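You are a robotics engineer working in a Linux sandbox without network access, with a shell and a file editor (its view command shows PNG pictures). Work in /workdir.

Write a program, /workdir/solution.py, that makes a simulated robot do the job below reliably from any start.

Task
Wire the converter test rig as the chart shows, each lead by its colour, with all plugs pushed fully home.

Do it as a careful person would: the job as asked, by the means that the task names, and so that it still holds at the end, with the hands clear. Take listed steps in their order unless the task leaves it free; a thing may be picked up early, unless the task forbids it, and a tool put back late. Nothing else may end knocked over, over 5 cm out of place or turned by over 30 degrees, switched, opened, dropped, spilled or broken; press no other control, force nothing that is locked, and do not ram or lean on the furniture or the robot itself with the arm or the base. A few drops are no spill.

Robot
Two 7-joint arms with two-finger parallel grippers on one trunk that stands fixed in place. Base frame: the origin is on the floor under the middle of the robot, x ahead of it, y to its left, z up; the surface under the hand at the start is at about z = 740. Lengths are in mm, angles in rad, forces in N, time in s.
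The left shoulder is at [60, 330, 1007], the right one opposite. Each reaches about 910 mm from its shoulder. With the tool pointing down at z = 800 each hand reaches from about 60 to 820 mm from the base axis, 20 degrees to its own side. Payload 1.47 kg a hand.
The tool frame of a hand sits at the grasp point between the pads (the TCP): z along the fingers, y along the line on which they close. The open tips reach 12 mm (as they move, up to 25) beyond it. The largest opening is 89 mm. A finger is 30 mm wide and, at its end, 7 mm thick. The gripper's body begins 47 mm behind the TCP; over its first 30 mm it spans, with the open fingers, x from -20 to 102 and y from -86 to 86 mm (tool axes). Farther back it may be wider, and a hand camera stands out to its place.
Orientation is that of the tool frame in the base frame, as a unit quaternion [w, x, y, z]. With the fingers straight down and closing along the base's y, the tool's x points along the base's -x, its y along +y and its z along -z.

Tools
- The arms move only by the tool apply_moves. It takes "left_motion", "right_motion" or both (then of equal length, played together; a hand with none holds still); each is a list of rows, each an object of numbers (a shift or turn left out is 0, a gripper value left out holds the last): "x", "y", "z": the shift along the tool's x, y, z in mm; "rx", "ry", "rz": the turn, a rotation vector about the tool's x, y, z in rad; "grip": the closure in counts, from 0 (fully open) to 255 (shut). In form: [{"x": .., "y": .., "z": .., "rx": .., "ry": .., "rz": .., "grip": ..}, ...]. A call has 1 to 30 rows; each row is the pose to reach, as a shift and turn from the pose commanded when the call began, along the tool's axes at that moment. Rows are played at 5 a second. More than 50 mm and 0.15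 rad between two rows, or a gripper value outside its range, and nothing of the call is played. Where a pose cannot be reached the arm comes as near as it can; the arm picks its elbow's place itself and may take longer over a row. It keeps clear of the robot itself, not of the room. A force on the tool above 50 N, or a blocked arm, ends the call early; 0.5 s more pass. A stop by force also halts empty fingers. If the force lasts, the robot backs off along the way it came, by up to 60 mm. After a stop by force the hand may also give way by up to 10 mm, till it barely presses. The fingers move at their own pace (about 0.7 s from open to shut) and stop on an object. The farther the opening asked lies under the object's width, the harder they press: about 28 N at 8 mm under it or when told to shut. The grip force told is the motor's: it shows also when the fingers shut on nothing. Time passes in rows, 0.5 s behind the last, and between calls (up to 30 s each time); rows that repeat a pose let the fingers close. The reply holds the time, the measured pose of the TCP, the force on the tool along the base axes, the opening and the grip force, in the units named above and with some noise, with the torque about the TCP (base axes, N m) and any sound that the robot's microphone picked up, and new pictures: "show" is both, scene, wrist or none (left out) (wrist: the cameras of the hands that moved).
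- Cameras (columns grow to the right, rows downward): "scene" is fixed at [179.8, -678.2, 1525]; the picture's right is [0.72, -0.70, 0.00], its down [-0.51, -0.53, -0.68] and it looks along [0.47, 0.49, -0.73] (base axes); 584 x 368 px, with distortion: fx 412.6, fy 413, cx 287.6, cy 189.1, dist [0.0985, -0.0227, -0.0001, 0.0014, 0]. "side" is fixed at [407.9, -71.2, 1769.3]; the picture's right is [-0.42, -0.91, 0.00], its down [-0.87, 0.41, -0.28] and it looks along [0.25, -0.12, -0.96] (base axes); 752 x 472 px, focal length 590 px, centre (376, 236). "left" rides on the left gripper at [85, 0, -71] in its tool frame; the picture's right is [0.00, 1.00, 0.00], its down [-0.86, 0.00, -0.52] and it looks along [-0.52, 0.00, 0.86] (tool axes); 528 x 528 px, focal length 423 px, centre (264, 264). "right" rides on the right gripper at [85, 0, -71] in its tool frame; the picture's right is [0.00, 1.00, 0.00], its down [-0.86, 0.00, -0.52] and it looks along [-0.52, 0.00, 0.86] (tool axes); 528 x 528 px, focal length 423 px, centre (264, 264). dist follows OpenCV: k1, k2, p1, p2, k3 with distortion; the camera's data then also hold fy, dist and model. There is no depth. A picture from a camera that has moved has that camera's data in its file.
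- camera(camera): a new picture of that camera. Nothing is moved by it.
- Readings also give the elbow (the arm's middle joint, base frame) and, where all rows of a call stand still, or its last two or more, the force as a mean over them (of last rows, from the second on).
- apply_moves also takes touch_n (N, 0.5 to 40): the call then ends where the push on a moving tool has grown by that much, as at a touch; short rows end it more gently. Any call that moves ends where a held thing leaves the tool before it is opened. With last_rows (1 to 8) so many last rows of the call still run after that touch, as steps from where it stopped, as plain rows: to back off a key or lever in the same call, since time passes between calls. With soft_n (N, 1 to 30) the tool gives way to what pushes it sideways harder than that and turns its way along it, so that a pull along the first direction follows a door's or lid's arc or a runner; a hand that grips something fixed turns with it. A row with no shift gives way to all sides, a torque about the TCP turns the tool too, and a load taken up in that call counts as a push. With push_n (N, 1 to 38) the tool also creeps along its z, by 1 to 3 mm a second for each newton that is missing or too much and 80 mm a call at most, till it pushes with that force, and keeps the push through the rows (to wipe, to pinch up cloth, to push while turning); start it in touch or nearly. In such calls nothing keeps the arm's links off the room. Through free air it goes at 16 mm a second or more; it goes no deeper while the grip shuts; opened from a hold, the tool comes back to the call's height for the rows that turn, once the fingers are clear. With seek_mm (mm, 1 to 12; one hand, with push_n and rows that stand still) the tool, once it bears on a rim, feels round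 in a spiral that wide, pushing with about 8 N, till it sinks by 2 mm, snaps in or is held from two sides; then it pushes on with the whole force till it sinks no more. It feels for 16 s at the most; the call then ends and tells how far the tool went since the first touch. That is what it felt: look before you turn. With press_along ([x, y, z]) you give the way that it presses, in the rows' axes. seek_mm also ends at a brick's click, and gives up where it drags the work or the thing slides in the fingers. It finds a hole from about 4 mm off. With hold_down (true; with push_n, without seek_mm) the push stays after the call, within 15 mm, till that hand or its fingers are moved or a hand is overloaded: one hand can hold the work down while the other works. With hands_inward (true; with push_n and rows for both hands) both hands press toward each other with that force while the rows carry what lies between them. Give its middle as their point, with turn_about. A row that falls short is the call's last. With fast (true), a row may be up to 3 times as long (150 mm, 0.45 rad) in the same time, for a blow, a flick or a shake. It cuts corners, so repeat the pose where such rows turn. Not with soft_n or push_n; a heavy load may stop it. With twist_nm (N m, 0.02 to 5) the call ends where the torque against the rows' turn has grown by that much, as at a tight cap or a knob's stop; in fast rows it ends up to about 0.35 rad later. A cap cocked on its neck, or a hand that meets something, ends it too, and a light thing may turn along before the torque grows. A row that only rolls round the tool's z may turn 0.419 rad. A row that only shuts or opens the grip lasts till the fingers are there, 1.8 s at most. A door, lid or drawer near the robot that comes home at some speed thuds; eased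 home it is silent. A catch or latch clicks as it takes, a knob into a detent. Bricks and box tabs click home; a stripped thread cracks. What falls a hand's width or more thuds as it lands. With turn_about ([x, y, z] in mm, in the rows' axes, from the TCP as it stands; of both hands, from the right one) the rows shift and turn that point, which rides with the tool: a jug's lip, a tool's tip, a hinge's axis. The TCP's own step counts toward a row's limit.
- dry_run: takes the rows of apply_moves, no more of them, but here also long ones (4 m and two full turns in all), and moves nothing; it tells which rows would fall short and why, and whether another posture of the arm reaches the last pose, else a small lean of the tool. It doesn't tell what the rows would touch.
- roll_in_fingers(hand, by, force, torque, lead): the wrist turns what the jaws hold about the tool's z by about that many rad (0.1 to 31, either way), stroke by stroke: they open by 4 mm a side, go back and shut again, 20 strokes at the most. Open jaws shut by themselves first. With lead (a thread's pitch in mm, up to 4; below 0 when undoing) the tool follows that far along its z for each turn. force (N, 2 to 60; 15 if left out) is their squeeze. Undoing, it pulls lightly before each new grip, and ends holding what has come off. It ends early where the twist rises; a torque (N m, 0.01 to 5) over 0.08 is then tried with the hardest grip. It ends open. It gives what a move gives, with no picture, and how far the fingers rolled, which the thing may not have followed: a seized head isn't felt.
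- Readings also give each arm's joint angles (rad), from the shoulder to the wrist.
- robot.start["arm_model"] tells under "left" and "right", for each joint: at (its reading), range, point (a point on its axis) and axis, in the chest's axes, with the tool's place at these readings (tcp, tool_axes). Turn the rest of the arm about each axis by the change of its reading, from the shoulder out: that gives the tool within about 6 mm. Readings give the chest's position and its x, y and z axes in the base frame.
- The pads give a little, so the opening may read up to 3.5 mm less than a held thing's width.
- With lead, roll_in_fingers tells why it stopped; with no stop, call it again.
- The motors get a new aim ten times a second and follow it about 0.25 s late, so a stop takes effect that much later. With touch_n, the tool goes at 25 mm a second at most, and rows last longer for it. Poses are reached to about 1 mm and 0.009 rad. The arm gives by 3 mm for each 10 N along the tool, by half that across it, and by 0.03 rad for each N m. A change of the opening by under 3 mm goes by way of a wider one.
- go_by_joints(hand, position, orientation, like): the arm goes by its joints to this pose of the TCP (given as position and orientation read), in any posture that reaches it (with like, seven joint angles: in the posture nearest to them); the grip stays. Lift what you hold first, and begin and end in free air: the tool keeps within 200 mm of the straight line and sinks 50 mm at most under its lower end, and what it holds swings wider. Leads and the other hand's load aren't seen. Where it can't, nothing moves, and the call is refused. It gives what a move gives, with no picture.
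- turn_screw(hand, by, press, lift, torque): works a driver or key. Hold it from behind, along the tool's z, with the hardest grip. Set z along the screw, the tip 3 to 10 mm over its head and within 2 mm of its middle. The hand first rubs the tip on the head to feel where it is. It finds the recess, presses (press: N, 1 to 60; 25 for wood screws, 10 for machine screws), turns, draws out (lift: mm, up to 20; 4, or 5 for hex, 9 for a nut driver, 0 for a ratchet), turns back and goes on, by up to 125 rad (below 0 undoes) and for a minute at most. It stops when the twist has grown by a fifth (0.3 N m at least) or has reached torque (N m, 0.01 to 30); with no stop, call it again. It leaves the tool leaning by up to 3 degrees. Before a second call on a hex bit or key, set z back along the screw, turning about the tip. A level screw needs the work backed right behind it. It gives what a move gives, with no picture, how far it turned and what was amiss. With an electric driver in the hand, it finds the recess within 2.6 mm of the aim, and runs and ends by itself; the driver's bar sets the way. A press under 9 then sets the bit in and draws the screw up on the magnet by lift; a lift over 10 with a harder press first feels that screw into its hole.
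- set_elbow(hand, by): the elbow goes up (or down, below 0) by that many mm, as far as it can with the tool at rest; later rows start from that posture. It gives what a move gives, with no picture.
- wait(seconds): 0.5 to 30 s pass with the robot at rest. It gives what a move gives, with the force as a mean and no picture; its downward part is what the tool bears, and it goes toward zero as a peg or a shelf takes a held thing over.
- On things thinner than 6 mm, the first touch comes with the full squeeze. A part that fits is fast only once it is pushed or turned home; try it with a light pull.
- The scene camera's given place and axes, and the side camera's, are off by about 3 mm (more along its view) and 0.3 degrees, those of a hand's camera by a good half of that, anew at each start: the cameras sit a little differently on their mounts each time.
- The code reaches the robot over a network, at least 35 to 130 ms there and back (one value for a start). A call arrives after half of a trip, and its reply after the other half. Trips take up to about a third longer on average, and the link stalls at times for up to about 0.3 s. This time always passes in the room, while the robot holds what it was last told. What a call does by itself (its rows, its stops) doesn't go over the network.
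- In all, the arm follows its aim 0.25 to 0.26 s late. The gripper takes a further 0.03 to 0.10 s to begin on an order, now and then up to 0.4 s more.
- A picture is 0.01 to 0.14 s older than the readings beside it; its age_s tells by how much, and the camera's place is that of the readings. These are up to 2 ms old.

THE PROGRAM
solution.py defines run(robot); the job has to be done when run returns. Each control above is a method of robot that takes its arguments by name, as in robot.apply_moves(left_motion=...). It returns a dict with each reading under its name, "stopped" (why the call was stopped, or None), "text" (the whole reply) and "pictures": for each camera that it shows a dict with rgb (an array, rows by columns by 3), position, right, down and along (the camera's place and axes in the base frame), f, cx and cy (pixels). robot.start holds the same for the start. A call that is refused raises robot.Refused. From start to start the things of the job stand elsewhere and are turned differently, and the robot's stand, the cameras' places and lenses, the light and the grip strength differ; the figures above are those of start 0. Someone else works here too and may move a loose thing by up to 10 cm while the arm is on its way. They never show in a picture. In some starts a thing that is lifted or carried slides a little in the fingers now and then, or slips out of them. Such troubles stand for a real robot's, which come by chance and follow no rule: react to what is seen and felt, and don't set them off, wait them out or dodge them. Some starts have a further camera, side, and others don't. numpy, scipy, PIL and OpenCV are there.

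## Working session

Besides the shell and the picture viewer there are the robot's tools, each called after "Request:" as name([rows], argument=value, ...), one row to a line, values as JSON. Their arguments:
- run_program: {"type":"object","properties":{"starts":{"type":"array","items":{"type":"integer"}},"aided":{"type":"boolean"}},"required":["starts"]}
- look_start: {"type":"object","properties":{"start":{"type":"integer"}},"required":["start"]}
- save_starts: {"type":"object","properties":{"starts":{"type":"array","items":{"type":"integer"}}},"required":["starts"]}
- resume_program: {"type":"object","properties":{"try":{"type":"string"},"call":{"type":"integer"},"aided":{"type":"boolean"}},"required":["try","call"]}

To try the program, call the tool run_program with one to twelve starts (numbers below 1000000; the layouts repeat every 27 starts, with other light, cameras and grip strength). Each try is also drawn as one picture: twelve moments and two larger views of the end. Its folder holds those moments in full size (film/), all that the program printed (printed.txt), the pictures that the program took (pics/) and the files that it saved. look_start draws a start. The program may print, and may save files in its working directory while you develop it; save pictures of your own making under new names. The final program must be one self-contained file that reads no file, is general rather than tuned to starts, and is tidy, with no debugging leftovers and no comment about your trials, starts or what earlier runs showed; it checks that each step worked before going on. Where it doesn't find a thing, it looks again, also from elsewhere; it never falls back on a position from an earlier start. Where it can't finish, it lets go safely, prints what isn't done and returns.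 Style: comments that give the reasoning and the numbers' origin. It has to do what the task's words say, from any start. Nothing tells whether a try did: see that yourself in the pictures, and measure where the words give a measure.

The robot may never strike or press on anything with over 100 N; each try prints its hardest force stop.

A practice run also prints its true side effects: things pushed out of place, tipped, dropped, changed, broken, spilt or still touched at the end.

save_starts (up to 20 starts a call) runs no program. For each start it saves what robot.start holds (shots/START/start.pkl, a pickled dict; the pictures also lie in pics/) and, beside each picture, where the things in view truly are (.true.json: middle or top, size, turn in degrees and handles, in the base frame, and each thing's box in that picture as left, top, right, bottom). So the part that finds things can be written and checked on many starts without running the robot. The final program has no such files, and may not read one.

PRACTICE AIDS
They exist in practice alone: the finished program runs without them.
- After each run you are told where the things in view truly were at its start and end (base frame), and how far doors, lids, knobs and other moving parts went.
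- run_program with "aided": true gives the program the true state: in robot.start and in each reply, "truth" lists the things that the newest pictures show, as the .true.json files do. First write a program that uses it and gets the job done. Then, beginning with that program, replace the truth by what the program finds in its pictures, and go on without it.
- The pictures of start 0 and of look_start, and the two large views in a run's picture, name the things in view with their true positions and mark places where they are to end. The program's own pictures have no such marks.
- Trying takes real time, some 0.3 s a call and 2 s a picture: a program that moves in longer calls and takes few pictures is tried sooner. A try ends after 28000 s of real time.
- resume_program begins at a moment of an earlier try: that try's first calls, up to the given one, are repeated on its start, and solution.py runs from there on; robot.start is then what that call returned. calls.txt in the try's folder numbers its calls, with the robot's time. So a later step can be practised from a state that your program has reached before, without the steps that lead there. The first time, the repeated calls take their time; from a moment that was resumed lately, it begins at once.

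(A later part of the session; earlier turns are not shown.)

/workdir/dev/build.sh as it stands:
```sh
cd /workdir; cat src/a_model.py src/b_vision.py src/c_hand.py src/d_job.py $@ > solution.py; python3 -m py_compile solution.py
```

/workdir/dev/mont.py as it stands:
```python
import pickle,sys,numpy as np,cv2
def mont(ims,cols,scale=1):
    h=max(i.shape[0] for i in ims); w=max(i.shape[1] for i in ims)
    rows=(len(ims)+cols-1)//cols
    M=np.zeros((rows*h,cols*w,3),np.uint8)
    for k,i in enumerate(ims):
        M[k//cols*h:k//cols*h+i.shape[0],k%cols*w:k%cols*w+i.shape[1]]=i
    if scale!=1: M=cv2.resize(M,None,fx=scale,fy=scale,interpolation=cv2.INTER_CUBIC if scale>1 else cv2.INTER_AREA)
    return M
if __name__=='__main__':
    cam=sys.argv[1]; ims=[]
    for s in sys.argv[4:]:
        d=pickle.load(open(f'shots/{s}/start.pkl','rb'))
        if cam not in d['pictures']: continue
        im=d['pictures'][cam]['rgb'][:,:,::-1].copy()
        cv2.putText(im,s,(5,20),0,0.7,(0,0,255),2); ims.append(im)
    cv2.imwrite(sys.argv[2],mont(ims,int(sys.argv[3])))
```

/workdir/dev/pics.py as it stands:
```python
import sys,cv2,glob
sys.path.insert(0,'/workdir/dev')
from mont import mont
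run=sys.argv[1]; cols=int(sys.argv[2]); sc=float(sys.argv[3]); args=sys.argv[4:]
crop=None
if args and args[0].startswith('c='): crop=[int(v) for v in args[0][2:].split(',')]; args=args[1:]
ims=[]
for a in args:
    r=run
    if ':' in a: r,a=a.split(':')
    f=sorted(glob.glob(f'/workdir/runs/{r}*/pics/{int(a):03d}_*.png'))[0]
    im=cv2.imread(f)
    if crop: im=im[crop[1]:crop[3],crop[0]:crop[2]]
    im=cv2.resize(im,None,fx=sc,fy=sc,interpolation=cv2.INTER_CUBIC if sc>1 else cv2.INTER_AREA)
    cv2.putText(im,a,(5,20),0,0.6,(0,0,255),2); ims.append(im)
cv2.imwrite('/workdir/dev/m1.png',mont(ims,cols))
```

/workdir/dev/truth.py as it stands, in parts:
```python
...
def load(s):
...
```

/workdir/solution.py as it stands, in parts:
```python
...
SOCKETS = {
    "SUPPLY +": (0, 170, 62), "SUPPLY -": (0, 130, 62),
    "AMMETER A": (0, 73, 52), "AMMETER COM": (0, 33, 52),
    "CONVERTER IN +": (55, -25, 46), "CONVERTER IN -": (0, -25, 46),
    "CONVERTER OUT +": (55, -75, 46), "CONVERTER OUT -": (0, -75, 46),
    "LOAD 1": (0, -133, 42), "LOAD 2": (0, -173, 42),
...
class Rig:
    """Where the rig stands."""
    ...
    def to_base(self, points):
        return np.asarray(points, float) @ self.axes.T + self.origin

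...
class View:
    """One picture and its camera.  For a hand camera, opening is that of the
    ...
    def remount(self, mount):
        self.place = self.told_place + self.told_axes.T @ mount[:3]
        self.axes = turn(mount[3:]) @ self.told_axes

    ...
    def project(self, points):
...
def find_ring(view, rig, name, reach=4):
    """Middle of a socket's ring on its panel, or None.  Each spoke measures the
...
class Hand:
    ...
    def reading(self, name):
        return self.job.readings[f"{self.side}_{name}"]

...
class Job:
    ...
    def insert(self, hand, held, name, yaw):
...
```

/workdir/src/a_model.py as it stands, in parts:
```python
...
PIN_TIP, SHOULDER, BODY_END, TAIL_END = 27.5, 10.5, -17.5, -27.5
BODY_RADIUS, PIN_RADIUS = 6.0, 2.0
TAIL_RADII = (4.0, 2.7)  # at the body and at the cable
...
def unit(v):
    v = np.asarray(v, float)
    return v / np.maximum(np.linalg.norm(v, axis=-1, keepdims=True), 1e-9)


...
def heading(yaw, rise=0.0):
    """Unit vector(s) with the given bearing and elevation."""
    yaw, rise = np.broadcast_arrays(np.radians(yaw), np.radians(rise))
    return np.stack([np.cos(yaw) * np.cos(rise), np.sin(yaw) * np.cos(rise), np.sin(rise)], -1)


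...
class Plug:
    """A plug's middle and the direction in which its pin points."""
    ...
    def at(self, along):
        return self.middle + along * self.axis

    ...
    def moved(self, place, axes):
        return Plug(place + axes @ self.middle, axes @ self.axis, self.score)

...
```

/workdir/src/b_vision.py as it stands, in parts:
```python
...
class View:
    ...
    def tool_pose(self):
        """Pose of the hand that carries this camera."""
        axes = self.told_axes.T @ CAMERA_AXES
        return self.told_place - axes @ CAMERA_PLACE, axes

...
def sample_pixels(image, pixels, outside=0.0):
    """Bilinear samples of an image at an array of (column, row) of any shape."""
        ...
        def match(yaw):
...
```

Request:
run_program(starts=[0,17])

```text
start 0: the program ran to its end; ended at 242 s after 203 calls; force stops 0; side effects: none; picture: runs/010_start0/film.png
truly, at the start (base frame, mm): red patch lead middle [672.0, 57.0, 751.0]; red banana plug middle [579.0, 36.0, 754.0], turned -93.0 degrees; red banana plug middle [578.0, 76.0, 754.0], turned 91.0 degrees; yellow patch lead middle [560.0, -188.0, 751.0]; yellow banana plug middle [539.0, -95.0, 754.0], turned 177.0 degrees; yellow banana plug middle [579.0, -95.0, 754.0], turned 4.0 degrees; black patch lead middle [671.0, 142.0, 750.0]; black banana plug middle [558.0, 121.0, 754.0], turned -90.0 degrees; black banana plug middle [558.0, 161.0, 754.0], turned 91.0 degrees; green patch lead middle [677.0, -463.0, 751.0]; green banana plug middle [583.0, -484.0, 754.0], turned -96.0 degrees; green banana plug middle [583.0, -444.0, 754.0], turned 96.0 degrees; blue patch lead middle [683.0, -548.0, 751.0]; blue banana plug middle [584.0, -569.0, 754.0],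 turned -91.0 degrees; blue banana plug middle [584.0, -529.0, 754.0], turned -90.0 degrees; test rig kit board middle [660.0, -203.0, 744.0], turned -89.0 degrees
truly, at the end (base frame, mm): red patch lead middle [672.0, 57.0, 751.0]; red banana plug middle [579.0, 36.0, 754.0], turned -91.0 degrees; red banana plug middle [578.0, 76.0, 754.0], turned 91.0 degrees; yellow patch lead middle [743.0, -192.0, 889.0]; yellow banana plug middle [741.0, -228.0, 805.0], turned 74.0 degrees; yellow banana plug middle [685.0, -170.0, 811.0], turned -1.0 degrees; black patch lead middle [685.0, 21.0, 797.0]; black banana plug middle [555.0, 107.0, 754.0], turned 60.0 degrees; black banana plug middle [684.0, -73.0, 820.0], turned 5.0 degrees; green patch lead middle [714.0, -312.0, 811.0]; green banana plug middle [741.0, -278.0, 805.0], turned 85.0 degrees; green banana plug middle [643.0, -313.0, 767.0], turned 1.0 degrees; blue patch lead middle [683.0, -548.0, 751.0]; blue banana plug middle [584.0, -569.0, 754.0], turned -90.0 degrees; blue banana plug middle [584.0, -529.0, 754.0], turned -90.0 degrees; converter test rig middle [720.0, -203.0, 783.0], turned -89.0 degrees
-0.8 -17.8] snap [-0.2, -2.0, 1.9]
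yellow CONVERTER IN + [(array([-119. ,   85.6,    6.1]), 131, 0.02, 0.99)]
   study [-118.9   85.9    5.2] 131.7 -1.3 1.0
   touch True [-0.6 -0.1 -0.9] 0.7
   width 12.3 held [-8.6 -0.6 26.1] 15.1 planned [-7.6  0.  25.9]
   carry right 3.8 yaw 20 5 room 26 [-0.   0.8 -0.   2.  -0.4 -1.   0.1]
   ring None width 12.3
   touch False [ 0.4 -0.5 -3.5]
   push True [  1.2  -0.5 -18.2] snap [-0.4, -0.8, 2.6]
green LOAD 1 [(array([-104.6, -240.6,    6. ]), -178, 0.0, 1.0), (array([-104.1, -280.6,    6. ]), -179, 0.0, 1.0)]
   study [-104.4 -240.1    4.9] -179.8 -0.9 1.0
   touch True [ 0.8  0.4 -0.5] 0.2
   width 12.3 held [-8.5 -1.1 26. ] 14.6 planned [-7.6  0.  25.9]
   carry right 4.5 yaw 10 6 room 28 [-0.2  0.7 -0.   2.3 -0.4 -1.2  0. ]
   ring [0.6 0.6 0. ] width 12.3
   touch True [-0.7  0.4 -0.6]
green CONVERTER OUT + [(array([ -95.6, -279.9,    5. ]), -148, -0.02, 1.0)]
   study [ -95.4 -279.5    5.8] -147.8 -1.3 1.0
   touch True [ 0.3  0.8 -1.5] 1.3
   width 12.1 held [-6.6  0.5 27.2] 20.0 planned [-6.7  0.  27.6]
   carry right 4.5 yaw -20 6 room 22 [ 0.4  0.8  0.   1.9  0.9 -0.9 -0.3]
   ring [0.5 0.3 0. ] width 12.1
   touch False [ 0.4 -0.8 -3.6]
   push True [  1.1  -0.9 -16.9] snap [-1.0, 0.9, 1.8]
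black SUPPLY - [(array([-122.6,  362.3,    6. ]), -180, 0.0, 0.95), (array([-124. ,  322.6,    6. ]), -180, 0.0, 0.94)]
calib 5 [ 685.3 -202.4  748.4] 0.44 [ 0.1 -0.3 -1.4  2.  -1.  -2.4] 0.25
calib 3 [ 685.3 -202.5  748.2] 0.48 [-0.2  0.8 -0.6 -0.8 -2.9 -1.7] 0.3
calib 4 [ 685.2 -202.5  748.3] 0.52 [ 0.8 -0.  -1.3  1.7  0.1 -2.3] 0.34
   study [-124.1  364.6    5.1] -180.4 1.3 0.87
   touch True [-0.   0.1  0.1] -0.4
   width 12.5 held [-7.5 -0.1 27.3] 15.1 planned [-7.6  0.  25.9]
   carry left 2.6 yaw 0 6 room 28 [ 0.9  1.1  0.   1.3  1.2 -1.  -0.7]
   ring [ 0.4 -0.3  0. ] width 12.5
   touch False [ 0.4 -0.1 -4. ]
   push True [  2.   -0.6 -17.7] snap [-0.5, -0.2, 0.6]
black CONVERTER IN - [(array([-128. ,  311.5,    3.4]), 149, 0.06, 0.92)]
Traceback (most recent call last):
  File "solution.py", line 1179, in run
    try: _run(t)
         ~~~~^^^
  File "solution.py", line 1140, in run
    Job(robot).do()
    ~~~~~~~~~~~~~^^
  File "solution.py", line 1134, in do
    self.wire(colour, name)
    ~~~~~~~~~^^^^^^^^^^^^^^
  File "solution.py", line 1118, in wire
    grasp = self.plan(plug, name, self.hands.values())
  File "solution.py", line 1031, in plan
    raise Trouble("no plan")
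<run_path>.Trouble: no plan

start 17: the program ran to its end; ended at 80 s after 66 calls; force stops 0; side effects: none; picture: runs/010_start17/film.png
truly, at the start (base frame, mm): red patch lead middle [610.0, 79.0, 751.0]; red banana plug middle [516.0, 64.0, 754.0], turned -96.0 degrees; red banana plug middle [518.0, 104.0, 754.0], turned 88.0 degrees; yellow patch lead middle [484.0, -159.0, 751.0]; yellow banana plug middle [469.0, -65.0, 754.0], turned 174.0 degrees; yellow banana plug middle [509.0, -66.0, 754.0], turned 1.0 degrees; black patch lead middle [615.0, 164.0, 750.0]; black banana plug middle [500.0, 150.0, 754.0], turned -94.0 degrees; black banana plug middle [502.0, 190.0, 754.0], turned 88.0 degrees; green patch lead middle [585.0, -440.0, 751.0]; green banana plug middle [491.0, -456.0, 754.0], turned -100.0 degrees; green banana plug middle [493.0, -416.0, 754.0], turned 93.0 degrees; blue patch lead middle [586.0, -525.0, 751.0]; blue banana plug middle [487.0, -540.0, 754.0], turned -94.0 degrees; blue banana plug middle [489.0, -500.0, 754.0], turned -94.0 degrees; converter test rig middle [644.0, -183.0, 783.0], turned -93.0 degrees
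truly, at the end (base frame, mm): red patch lead middle [610.0, 79.0, 751.0]; red banana plug middle [516.0, 64.0, 754.0], turned -96.0 degrees; red banana plug middle [518.0, 104.0, 754.0], turned 88.0 degrees; yellow patch lead middle [535.0, -150.0, 771.0]; yellow banana plug middle [471.0, -96.0, 754.0], turned 64.0 degrees; yellow banana plug middle [513.0, -97.0, 757.0], turned -25.0 degrees; black patch lead middle [615.0, 164.0, 750.0]; black banana plug middle [500.0, 150.0, 754.0], turned -94.0 degrees; black banana plug middle [502.0, 190.0, 754.0], turned 88.0 degrees; green patch lead middle [585.0, -440.0, 751.0]; green banana plug middle [491.0, -456.0, 754.0], turned -100.0 degrees; green banana plug middle [493.0, -416.0, 754.0], turned 92.0 degrees; blue patch lead middle [586.0, -525.0, 751.0]; blue banana plug middle [487.0, -540.0, 754.0], turned -94.0 degrees; blue banana plug middle [489.0, -500.0, 754.0], turned -94.0 degrees; test rig kit board middle [584.0, -180.0, 744.0], turned -93.0 degrees
rough 0.73 [ 600.1 -173.5  748. ] -4.0 10 [ 608.6 -180.6  748. ] -3.0
calib 9 [ 608.8 -180.7  748.5] -2.78 [-0.5  0.1 -1.7  0.4 -1.4 -0. ] 0.08
calib 8 [ 608.7 -180.5  748.4] -2.77 [-0.7  0.  -1.7  0.8 -1.1  0. ] 0.08
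calib 7 [ 608.6 -180.6  748.6] -2.86 [-0.5 -0.3 -2.   2.2 -0.8 -1.6] 0.11
survey {'yellow': 2, 'green': 2, 'black': 2, 'red': 2, 'blue': 2}
yellow AMMETER COM [(array([-144.6,  109.9,    6. ]), 89, 0.0, 1.0), (array([-104.7,  109.2,    6. ]), 90, 0.0, 1.0)]
calib 8 [ 608.6 -180.6  748.6] -2.87 [-2.2 -1.4 -0.8 -2.   0.2 -2.9] 0.14
calib 4 [ 608.5 -180.7  748.4] -2.83 [-2.9  0.2  0.9 -6.1 -3.5 -1.5] 0.27
calib 7 [ 608.4 -180.7  748.3] -2.8 [-1.8 -0.6 -0.4 -2.9  0.1 -1.7] 0.31
   study [-104.8  108.6    5.6] 90.1 -2.2 1.0
   touch True [ 0.1 -0.4 -1.7] 1.4
   width 12.4 held [-6.9  0.4 25.4] 15.1 planned [-7.6  0.  25.9]
   carry left 3.8 yaw 0 6 room 28 [ 1.1  1.2  0.1  1.2  1.3 -1.  -0.8]
   ring [ 0.1 -0.   0. ] width 12.4
   touch True [ 0.  -0.1 -0.5]
yellow CONVERTER IN + [(array([-142.4,   77.2,    3.1]), 156, 0.03, 1.0)]
Traceback (most recent call last):
  File "solution.py", line 1179, in run
    try: _run(t)
         ~~~~^^^
  File "solution.py", line 1140, in run
    Job(robot).do()
    ~~~~~~~~~~~~~^^
  File "solution.py", line 1134, in do
    self.wire(colour, name)
    ~~~~~~~~~^^^^^^^^^^^^^^
  File "solution.py", line 1118, in wire
    grasp = self.plan(plug, name, self.hands.values())
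  File "solution.py", line 1031, in plan
    raise Trouble("no plan")
<run_path>.Trouble: no plan
```

```bash
cd /workdir && cat > dev/ph.py <<'E'
# list picture numbers of a run with the trace comment that follows them
import sys,glob,re,os
run=sorted(glob.glob(f'/workdir/runs/{sys.argv[1]}*'))[0]
pics=sorted(os.path.basename(f)[:-4] for f in glob.glob(run+'/pics/*.png') if not os.path.basename(f).startswith('000'))
k=0; out=[]
for l in open(run+'/trace.txt'):
    if re.match(r'\d+ camera',l): out.append(str(int(pics[k][:3]))+pics[k][4]); k+=1
    elif l.strip().startswith('#'): out.append('|'+' '.join(l.split()[1:3])[:14].split('[')[0].strip()+'|')
print(' '.join(out))
E
python3 dev/ph.py 010_start0; python3 dev/ph.py 010_start17
```

```text
4s 5s 7r |rough 0.77| 11r |calib 8| 14r |calib 8| 17r |calib 7| 19r 21r 27l |survey {'yello| |yellow AMMETER| 34r 36r |study| |touch True| |width 12.3| 44r 46r |carry right| 52r |ring| 54r |touch False| 57r |push True| 59r 63r 69r 71r |yellow CONVERT| 75r 77r |study| |touch True| |width 12.3| 84r 87r |carry right| 94r |ring None| 96r |touch False| 99r |push True| 101r 105r |green LOAD| 111r 113r |study| |touch True| |width 12.3| 120r 122r |carry right| 130r |ring| 132r |touch True| 135r 136r 139r 145r 147r |green CONVERTE| 150r 153r |study| |touch True| |width 12.1| 159r 162r |carry right| 170r |ring| 172r |touch False| 174r |push True| 176r 180r |black SUPPLY| 189l |calib 5| 192l |calib 3| 195l |calib 4| 198l 200l |study| |touch True| |width 12.5| 207l 209l |carry left| 216l |ring| 219l |touch False| 221l |push True| 223l 226l 233l 235l |black CONVERTE|
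4s 5s 7r |rough 0.73| 11r |calib 9| 14r |calib 8| 17r |calib 7| 19r 21r 26l |survey {'yello| |yellow AMMETER| 30l |calib 8| 34l |calib 4| 36l |calib 7| 40l 42l |study| |touch True| |width 12.4| 49l 52l |carry left| 60l |ring| 62l |touch True| 65l 66l 69l 76l 79l |yellow CONVERT|
```

```bash
cd /workdir && python3 dev/pics.py 010_start0 8 2 c=215,240,315,460 120 122 130 132 135 010_start17:52 010_start17:62 010_start17:65  159 172 207 209 216 219 221 223; cp dev/m1.png dev/m2.png;  python3 dev/pics.py 010_start0 3 1 180 198 226 233 139 010_start17:69
```

```text
(no output)
```

View /workdir/dev/m2.png

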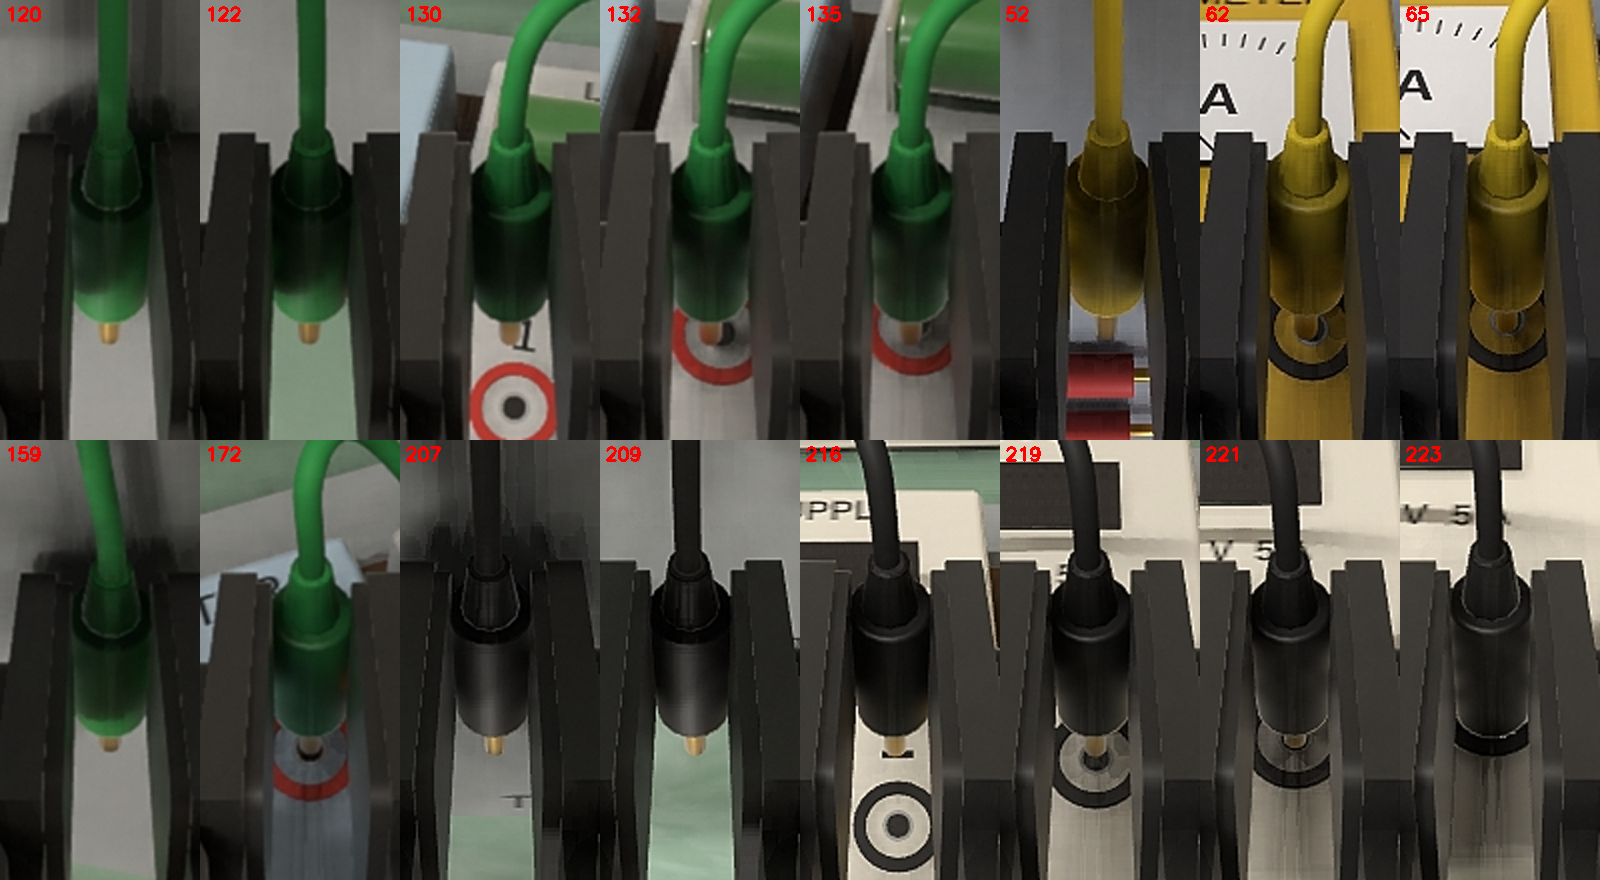

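View /workdir/dev/m1.png

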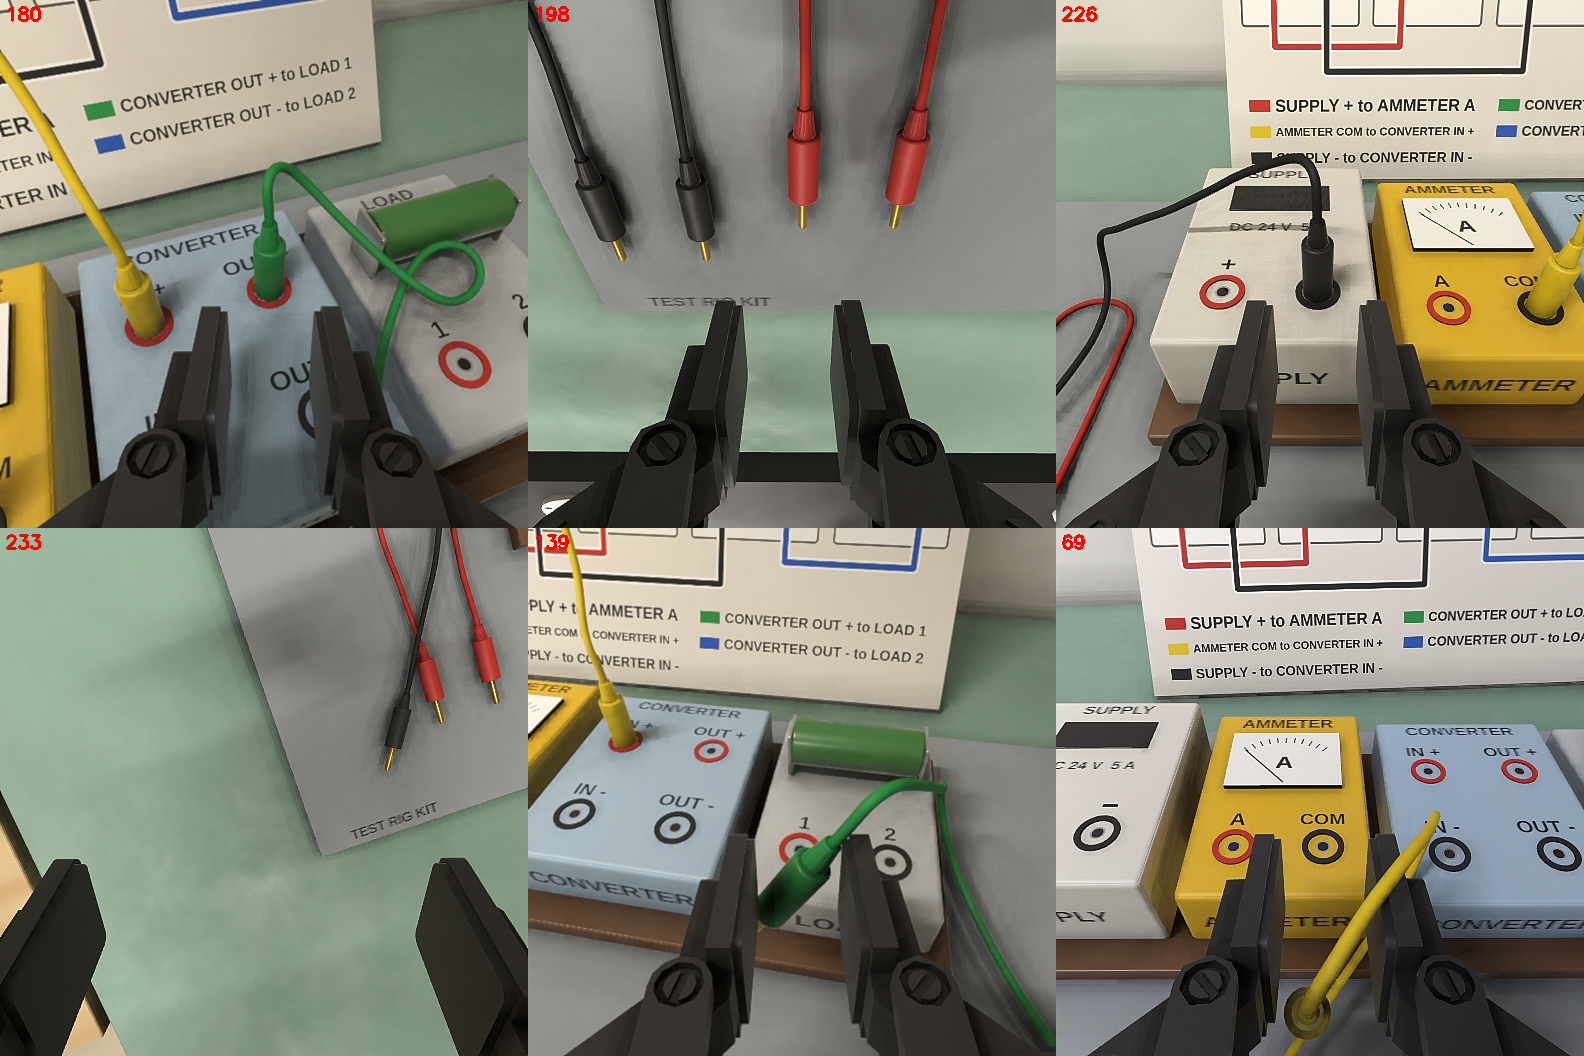

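```bash
cd /workdir && cat > dev/off.py <<'E'
import sys,glob,json,pickle,os,re,numpy as np,cv2
sys.path.insert(0,'/workdir'); sys.path.insert(0,'/workdir/dev')
from solution import *
from mont import mont
np.set_printoptions(precision=2,suppress=True,linewidth=200,legacy='1.25')
class Run:
    def __init__(s,name):
        s.dir=sorted(glob.glob(f'/workdir/runs/{name}*'))[0]
        s.start,s.log=pickle.load(open(s.dir+'/trace.pkl','rb'))
        files=sorted(f for f in glob.glob(s.dir+'/pics/*.png') if not os.path.basename(f).startswith('000'))
        s.pics={}; last=s.start; k=0; prev=None
        for n,name,kw,r in s.log:
            if name=='camera':
                s.pics[int(os.path.basename(files[k])[:3])]=(files[k],kw['camera'],last,prev,n); k+=1
            elif 'left_position' in r: last=r; prev=name
    def view(s,i,mount=None):
        f,cam,rd,prev,n=s.pics[i]
        j=json.load(open(f[:-4]+'.json')); j['rgb']=cv2.imread(f)[:,:,::-1]
        v=View(j,cam,rd.get(cam+'_width'),mount); v.reading=rd; v.prev=prev; v.age=j.get('age_s'); v.n=n
        return v
E
cat > dev/t3.py <<'E'
from off import *
for name,rig,ids in (('010_start17',Rig([608.6,-180.6,748.4],-2.82),[7,11,14,17,19,21,26,30,34,36,60,69]),('010_start0',Rig([685.2,-202.5,748.3],0.5),[7,11,14,17,19,21,27,189,192,195,226,139])):
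    R=Run(name); S=[]
    for i in ids:
        v=R.view(i); f={n:find_ring(v,rig,n) for n in SOCKETS}; f={n:m for n,m in f.items() if m is not None}
        if f: S.append((i,v,list(f),v.project(list(f.values()))))
    def mis(x,flat=True):
        g=Rig(x[:3],x[3]); E=[]
        for i,v,ns,px in S:
            v.remount(x[4:10] if v.camera=='left' else x[10:]); E.append(v.project(g.to_base([SOCKETS[n] for n in ns]))-px)
        return np.concatenate([e.ravel()/0.4 for e in E]+[x[4:]/np.tile([1.8]*3+[.003]*3,2)]) if flat else E
    x=least_squares(mis,np.r_[rig.origin,rig.yaw,np.zeros(12)],loss='soft_l1',x_scale='jac').x
    print(x[:4],x[4:]*np.tile([1]*3+[1e3]*3,2))
    for (i,v,ns,px),e in zip(S,mis(x,False)):
        w,qx,qy,qz=v.reading[v.camera+'_orientation']; A=Rotation.from_quat([qx,qy,qz,w]).as_matrix()
        print(i,v.camera[0],v.prev[:5],v.age,len(ns),'mean',e.mean(0),'sd',e.std(0),'mount',A.T@(v.told_place-v.reading[v.camera+'_position']))
E
sh dev/build.sh; cd dev; python3 t3.py; cat ../runs/010_start0/pics/189_left.json
```

```text
[ 608.44 -180.72  748.29   -2.81] [-2.   -0.64 -0.5  -2.74 -0.24 -2.06 -0.64 -0.38 -1.9   3.02 -1.67 -1.23]
7 r go_by 0.045 10 mean [-0.1  -0.03] sd [0.09 0.1 ] mount [ 84.96  -0.19 -70.43]
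11 r go_by 0.036 9 mean [-0.2   0.28] sd [0.06 0.12] mount [ 85.13  -0.23 -70.8 ]
14 r go_by 0.041 8 mean [ 0.22 -0.22] sd [0.11 0.05] mount [ 84.68  -0.21 -70.81]
17 r go_by 0.035 7 mean [-0.11 -0.05] sd [0.03 0.03] mount [ 84.94  -0.05 -70.32]
19 r go_by 0.044 2 mean [ 0.19 -0.03] sd [0.06 0.02] mount [ 85.04  -0.29 -70.57]
21 r go_by 0.022 10 mean [0.15 0.05] sd [0.07 0.03] mount [ 84.77  -0.41 -70.51]
26 l go_by 0.018 3 mean [ 0.02 -0.03] sd [0.06 0.04] mount [ 84.21   0.45 -70.46]
30 l go_by 0.02 8 mean [-0.34 -0.34] sd [0.09 0.08] mount [ 84.3    0.58 -70.69]
34 l go_by 0.022 4 mean [0.12 1.3 ] sd [0.03 0.11] mount [ 84.96   0.47 -70.2 ]
36 l go_by 0.028 7 mean [0.51 0.02] sd [0.19 0.15] mount [ 84.29   0.21 -70.19]
60 l go_by 0.034 4 mean [-0.08 -0.08] sd [0.21 0.1 ] mount [ 84.49   0.34 -71.2 ]
69 l apply 0.029 7 mean [-0.1   0.06] sd [0.24 0.05] mount [ 84.54   0.43 -71.  ]
[ 685.24 -202.59  748.44    0.54] [ 0.1   0.1  -1.08  1.23 -2.44 -2.31 -2.31 -0.71 -0.04 -0.45 -1.01 -3.55]
7 r go_by 0.037 10 mean [0.26 0.58] sd [0.29 0.08] mount [ 85.38  -0.35 -71.  ]
11 r go_by 0.04 8 mean [-0.39 -0.16] sd [0.07 0.15] mount [ 85.17  -0.07 -70.35]
14 r go_by 0.046 8 mean [-0.02 -0.44] sd [0.1  0.12] mount [ 84.71  -0.25 -70.59]
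17 r go_by 0.031 7 mean [-0.05 -0.01] sd [0.03 0.03] mount [ 85.13   0.13 -70.38]
19 r go_by 0.046 2 mean [-0.08 -0.78] sd [0.08 0.02] mount [ 84.98  -0.35 -70.56]
21 r go_by 0.034 10 mean [ 0.04 -0.01] sd [0.05 0.03] mount [ 85.32  -0.15 -70.56]
27 l go_by 0.043 2 mean [-0.18  0.02] sd [0.04 0.01] mount [ 84.67   0.57 -70.87]
189 l go_by 0.016 8 mean [-0.15 -0.16] sd [0.18 0.24] mount [ 84.47   0.51 -70.63]
192 l go_by 0.014 4 mean [0.21 0.95] sd [0.03 0.36] mount [ 84.92   0.24 -70.17]
195 l go_by 0.039 6 mean [ 0.25 -0.21] sd [0.27 0.24] mount [ 84.37  -0.01 -70.59]
226 l apply 0.016 4 mean [-0.14  0.03] sd [0.21 0.33] mount [ 84.19   0.53 -70.97]
139 r apply 0.045 6 mean [0.17 0.31] sd [0.18 0.24] mount [ 85.1   -0.14 -70.65]
{"position": [548.2, -66.2, 1021.7], "right": [-0.2561, -0.9666, -0.0002], "down": [-0.7536, 0.1998, -0.6263], "along": [0.6054, -0.1602, -0.7796], "f": 422.6, "cx": 264.0, "cy": 264.0, "age_s": 0.016}
```

```bash
cd /workdir/dev && cat > t4.py <<'E'
from off import *
R=Run('010_start0')
def z(i,x0,y0,w,h,s):
    im=R.view(i).rgb[y0:y0+h,x0:x0+w,::-1]
    im=np.clip(255*(im/255)**0.7,0,255).astype(np.uint8)
    return cv2.resize(im,None,fx=s,fy=s,interpolation=cv2.INTER_CUBIC)
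cv2.imwrite('m1.png',mont([z(198,250,90,52,150,6),z(226,238,195,52,150,6),z(122,244,285,52,150,6),z(209,235,285,52,150,6),z(172,244,285,52,150,6)],5))
E
python3 t4.py
```

```text
(no output)
```

View /workdir/dev/m1.png

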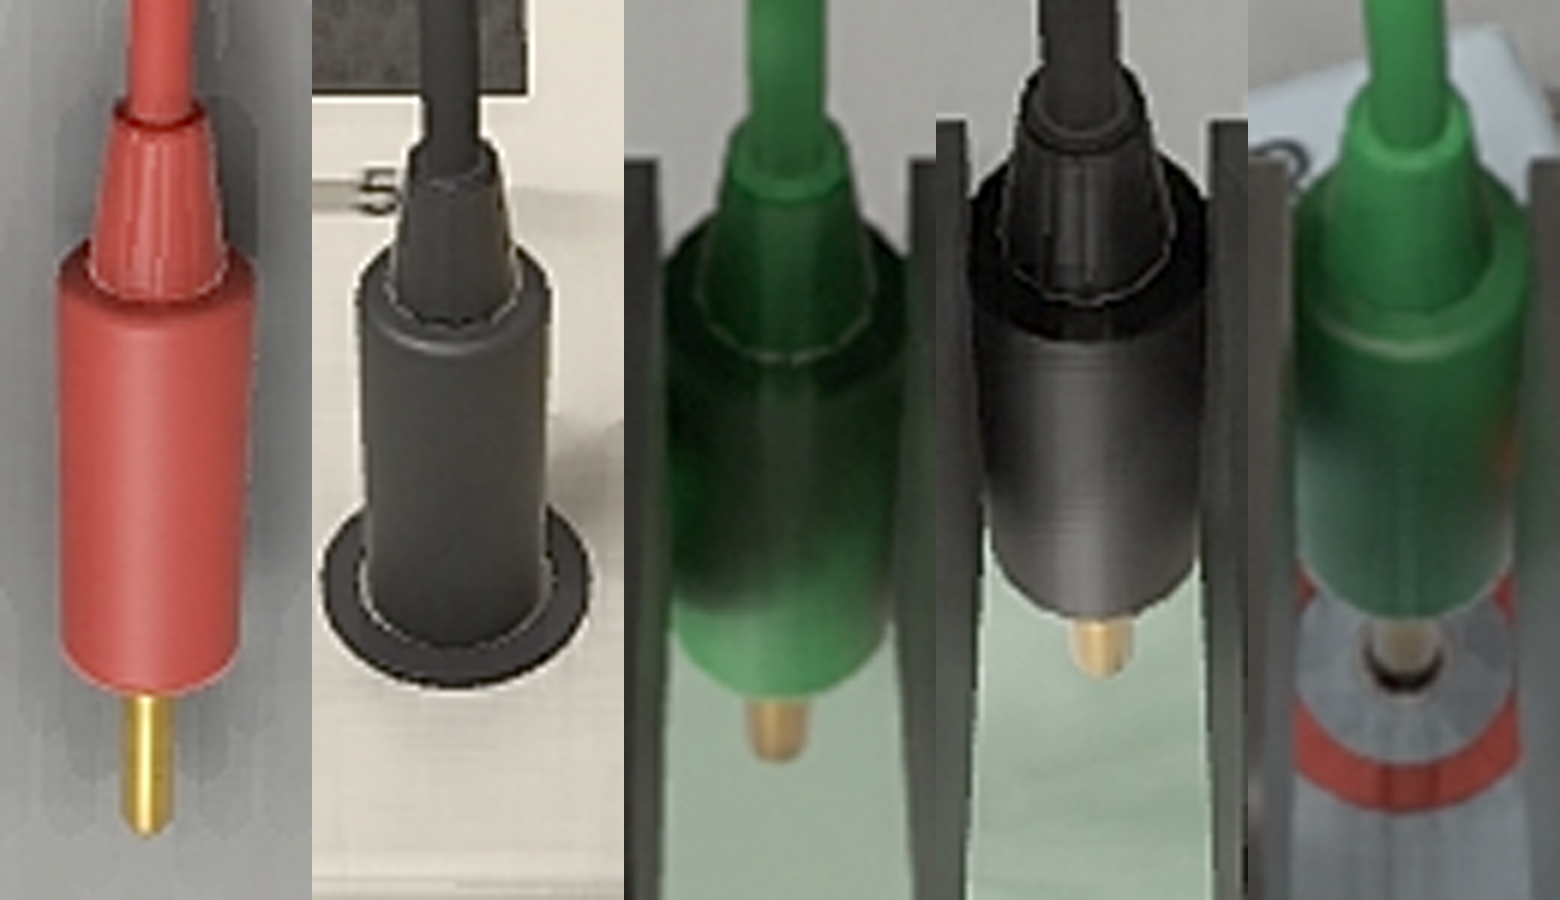

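```bash
cd /workdir && cat > src/b2_held.py <<'E'


def landmarks(view, plug):
    """Three parts of a plug's outline as seen from behind, each as (pixels, normals):
    the shoulder's rim, the end of the pin, and the back with its tail."""
    sight = unit(plug.middle - view.place)
    aside = unit(np.cross(plug.axis, sight))
    nearer = np.cross(plug.axis, aside)

    def arc(along, radius, angles, first=nearer):
        cos, sin, _ = heading(angles).T[..., None]
        return plug.at(along) + radius * (cos * first + sin * aside), cos * aside - sin * first

    def flanks(alongs, radii):
        points = plug.middle + np.outer(alongs, plug.axis)
        sides = [points + side * np.outer(radii, aside) for side in (-1, 1)]
        return np.vstack(sides), np.vstack([np.gradient(side, axis=0) for side in sides])

    both = np.array([-1, 1])[:, None]
    parts = ([arc(SHOULDER, BODY_RADIUS, np.arange(-60, 61, 7.5))],
             [arc(PIN_TIP - PIN_RADIUS, PIN_RADIUS, np.arange(-75, 76, 15.0), np.cross(sight, aside)),
              flanks((23.5, 24.5, 25.5), (PIN_RADIUS,) * 3)],
             [arc(BODY_END, BODY_RADIUS, np.arange(-45, 46, 15.0)),
              arc(BODY_END, BODY_RADIUS, (both * (115, 125, 135)).ravel()),
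              arc(TAIL_END, TAIL_RADII[1], (both * (90, 105, 120, 130)).ravel()),
              flanks((-26, -24.5, -23), np.interp((-26, -24.5, -23), (TAIL_END, BODY_END), TAIL_RADII[::-1]))])
    found = []
    for part in parts:
        points, tangents = (np.vstack(column) for column in zip(*part))
        pixels = view.project(points)
        found.append((pixels, unit(view.project(points + 0.1 * unit(tangents)) - pixels)[:, ::-1] * (1, -1)))
    return found


def edge_fit(view, pixels, normals, shifts):
    """How well a curve lies on edges at each of some shifts, 0 to 1.  Between the
    pads the plastic mirrors what is round it, so its colour is no help there."""
    if "slopes" not in view.maps:
        image = cv2.GaussianBlur(np.log(view.rgb + 20), (0, 0), 0.7)
        view.maps["slopes"] = [cv2.Sobel(image, cv2.CV_32F, *order) / 8 for order in ((1, 0), (0, 1))]
    across, down = (sample_pixels(slope, pixels + shifts[:, None]) for slope in view.maps["slopes"])
    normal = np.linalg.norm(across * normals[:, :1] + down * normals[:, 1:], axis=2)
    tangent = np.linalg.norm(across * normals[:, 1:] - down * normals[:, :1], axis=2)
    strength = np.maximum(normal - tangent, 0)
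    return (strength / (strength + 0.08)).mean(1)


def fit_held(view, held, doubt):
    """Where a plug that was last known as `held` lies in the fingers now, and how
    well its three landmarks showed.  doubt is how far it may have moved, in mm."""
    place, axes = view.tool_pose()
    marks = landmarks(view, held.moved(place, axes))
    grid = np.stack(np.meshgrid(np.arange(-5, 5.1, 0.25), np.arange(-24, 24.1, 0.25)), -1).reshape(-1, 2)
    seen, scores, expected = [], [], np.zeros(2)
    for k, (pixels, normals) in enumerate(marks):
        shifts = grid + expected
        if k == 1:  # the pin shows only beyond the rim, and by 30 px at the most
            beyond = pixels[:, 1].max() + shifts[:, 1] - seen[0][:, 1].max()
            shifts = shifts[(beyond > 3) & (beyond < 30)]
        fit = edge_fit(view, pixels, normals, shifts)
        best = np.argmax(fit - np.linalg.norm((shifts - expected) * (2, 1), axis=1) * 0.015 / doubt)
        seen.append(pixels + shifts[best])
        scores.append(fit[best])
        if k == 0:
            expected = shifts[best]

    def posed(x):
        return Plug(held.middle + x[:3], held.axis + x[3:] / 25)

    def misfit(x):
        now = landmarks(view, posed(x).moved(place, axes))
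        errors = [(pixels - target).mean(0) * weight * (score > 0.3)
                  for (pixels, _), target, score, weight in zip(now, seen, scores, (3.0, 3.0, 1.0))]
        return np.concatenate(errors + [x / doubt])

    return posed(least_squares(misfit, np.zeros(6)).x), scores, seen
E
sed -i 's#src/b_vision.py#src/b_vision.py src/b2_held.py#' dev/build.sh; sh dev/build.sh; cd dev; cat > t5.py <<'E'
from off import *
def P(x,z,l): return Plug([x,0,z],[-np.cos(np.radians(l)),0,np.sin(np.radians(l))])
M={'r0':[-2.3,-.7,0,-.45e-3,-1e-3,-3.5e-3],'l0':[.1,.1,-1.1,1.2e-3,-2.4e-3,-2.3e-3],'l17':[-2,-.6,-.5,-2.7e-3,-.2e-3,-2e-3]}
T=[('010_start0','r0',P(-7.7,25.5,15),[44,46,52,54]),('010_start0','r0',P(-8.6,26.1,15),[84,87,94]),('010_start0','r0',P(-8.5,26,15),[120,122,130,132]),('010_start0','r0',P(-6.6,27.2,20),[159,162,170]),
('010_start0','l0',P(-7.5,27.3,15),[207,209,216,223]),('010_start17','l17',P(-6.9,25.4,15),[49,52,60]),('008','r0',P(-6.3,26.1,15),[71,74,77])]
ims=[]
for run,m,h,ids in T:
    R=Run(run)
    for i in ids:
        v=R.view(i,np.array(M[m])); g,sc,seen=fit_held(v,h,2.0)
        print(i,'mid',g.middle-h.middle,'tip',g.at(PIN_TIP)-h.at(PIN_TIP),'lean %.1f yaw %.1f'%tuple(np.degrees(np.arcsin(g.axis[[2,1]]))),np.array(sc),np.array([s[:,1].mean() for s in seen]))
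        im=np.clip(255*(v.rgb[290:430,234:304,::-1]/255)**.7,0,255).astype(np.uint8); im=cv2.resize(im,None,fx=3,fy=3,interpolation=cv2.INTER_CUBIC)
        for s in seen:
            for p in s: cv2.circle(im,tuple(np.round((p-(234,290)+.5)*3-.5).astype(int)),1,(255,0,255),-1)
        cv2.putText(im,str(i),(5,20),0,.6,(0,0,255),2); ims.append(im)
cv2.imwrite('m1.png',mont(ims,8))
E
python3 t5.py
```

```text
44 mid [-0.04 -0.22  0.35] tip [-0.13 -0.27 -0.02] lean 14.2 yaw -0.1 [0.66 0.76 0.59] [393.   403.22 319.3 ]
46 mid [-0.27 -0.22  0.53] tip [-0.36 -0.27  0.19] lean 14.3 yaw -0.1 [0.68 0.61 0.7 ] [392.99 403.22 319.77]
52 mid [-4.52 -0.21  4.74] tip [-5.08 -0.49  2.17] lean 9.5 yaw -0.6 [0.79 0.8  0.77] [392.83 408.05 320.61]
54 mid [-4.8  0.1  5. ] tip [-5.38  0.11  2.33] lean 9.3 yaw 0.0 [0.68 0.76 0.77] [392.74 408.22 320.78]
84 mid [ 0.29 -0.24  0.06] tip [ 0.14 -0.34 -0.52] lean 13.8 yaw -0.2 [0.61 0.7  0.69] [393.79 404.15 319.52]
87 mid [ 0.22 -0.24  0.21] tip [ 0.08 -0.39 -0.35] lean 13.8 yaw -0.3 [0.62 0.72 0.79] [393.56 403.92 319.53]
94 mid [-3.36 -0.19  4.27] tip [-3.93 -0.94  1.54] lean 9.2 yaw -1.5 [0.81 0.52 0.68] [392.28 407.4  318.52]
120 mid [-1.69 -0.19  0.36] tip [-1.9  -0.33 -0.47] lean 13.2 yaw -0.3 [0.72 0.63 0.5 ] [397.29 408.16 324.7 ]
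122 mid [-1.35 -0.26  0.11] tip [-1.57 -0.32 -0.78] lean 13.1 yaw -0.1 [0.73 0.69 0.69] [397.25 408.12 323.93]
130 mid [-2.23 -0.2   1.18] tip [-2.57  0.17 -0.26] lean 11.9 yaw 0.8 [0.85 0.71 0.7 ] [396.76 408.88 323.44]
132 mid [-1.11 -0.29  0.11] tip [-1.33 -0.2  -0.77] lean 13.1 yaw 0.2 [0.76 0.73 0.72] [396.77 407.64 323.19]
159 mid [-1.66 -0.1   1.95] tip [-2.   -0.06  0.93] lean 17.8 yaw 0.1 [0.76 0.59 0.54] [384.35 393.06 318.61]
162 mid [-1.27 -0.15  1.56] tip [-1.55 -0.06  0.74] lean 18.2 yaw 0.2 [0.76 0.58 0.63] [384.37 392.58 318.62]
170 mid [-1.28 -0.18  1.63] tip [-1.61 -0.33  0.66] lean 17.9 yaw -0.3 [0.82 0.52 0.67] [384.37 392.83 318.14]
207 mid [-1.22 -0.49  0.81] tip [-1.14 -0.33  1.12] lean 15.7 yaw 0.3 [0.81 0.49 0.62] [384.76 394.56 315.23]
209 mid [-1.   -0.55  0.64] tip [-0.93 -0.26  0.91] lean 15.6 yaw 0.6 [0.85 0.47 0.81] [384.76 394.55 314.73]
216 mid [ 0.01 -0.61 -0.34] tip [ 0.2  -0.31  0.33] lean 16.4 yaw 0.6 [0.9  0.59 0.74] [384.8  393.6  314.27]
223 mid [ 2.46 -0.47 -2.91] tip [ 2.53  0.27 -2.68] lean 15.5 yaw 1.5 [0.8  0.55 0.82] [386.54 395.09 310.01]
49 mid [-1.99 -0.56  1.57] tip [-2.32 -0.45  0.22] lean 12.1 yaw 0.2 [0.68 0.63 0.65] [393.53 405.98 319.33]
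52 mid [-1.02 -0.62  0.42] tip [-1.16 -0.55 -0.1 ] lean 13.9 yaw 0.1 [0.74 0.5  0.62] [393.81 404.51 320.36]
60 mid [-1.06 -0.44  0.59] tip [-1.29 -0.6  -0.35] lean 13.0 yaw -0.3 [0.7  0.71 0.76] [393.74 405.19 319.04]
71 mid [-0.34 -0.64  0.44] tip [-0.79 -1.22 -1.57] lean 10.7 yaw -1.2 [0.59 0.67 0.56] [390.19 403.6  310.78]
74 mid [-0.86 -0.47  1.12] tip [-1.35 -1.31 -1.08] lean 10.3 yaw -1.7 [0.63 0.77 0.62] [389.73 403.63 310.82]
77 mid [-1.   -0.47  1.26] tip [-1.51 -1.24 -1.05] lean 10.1 yaw -1.6 [0.79 0.65 0.67] [389.71 403.87 310.79]
```

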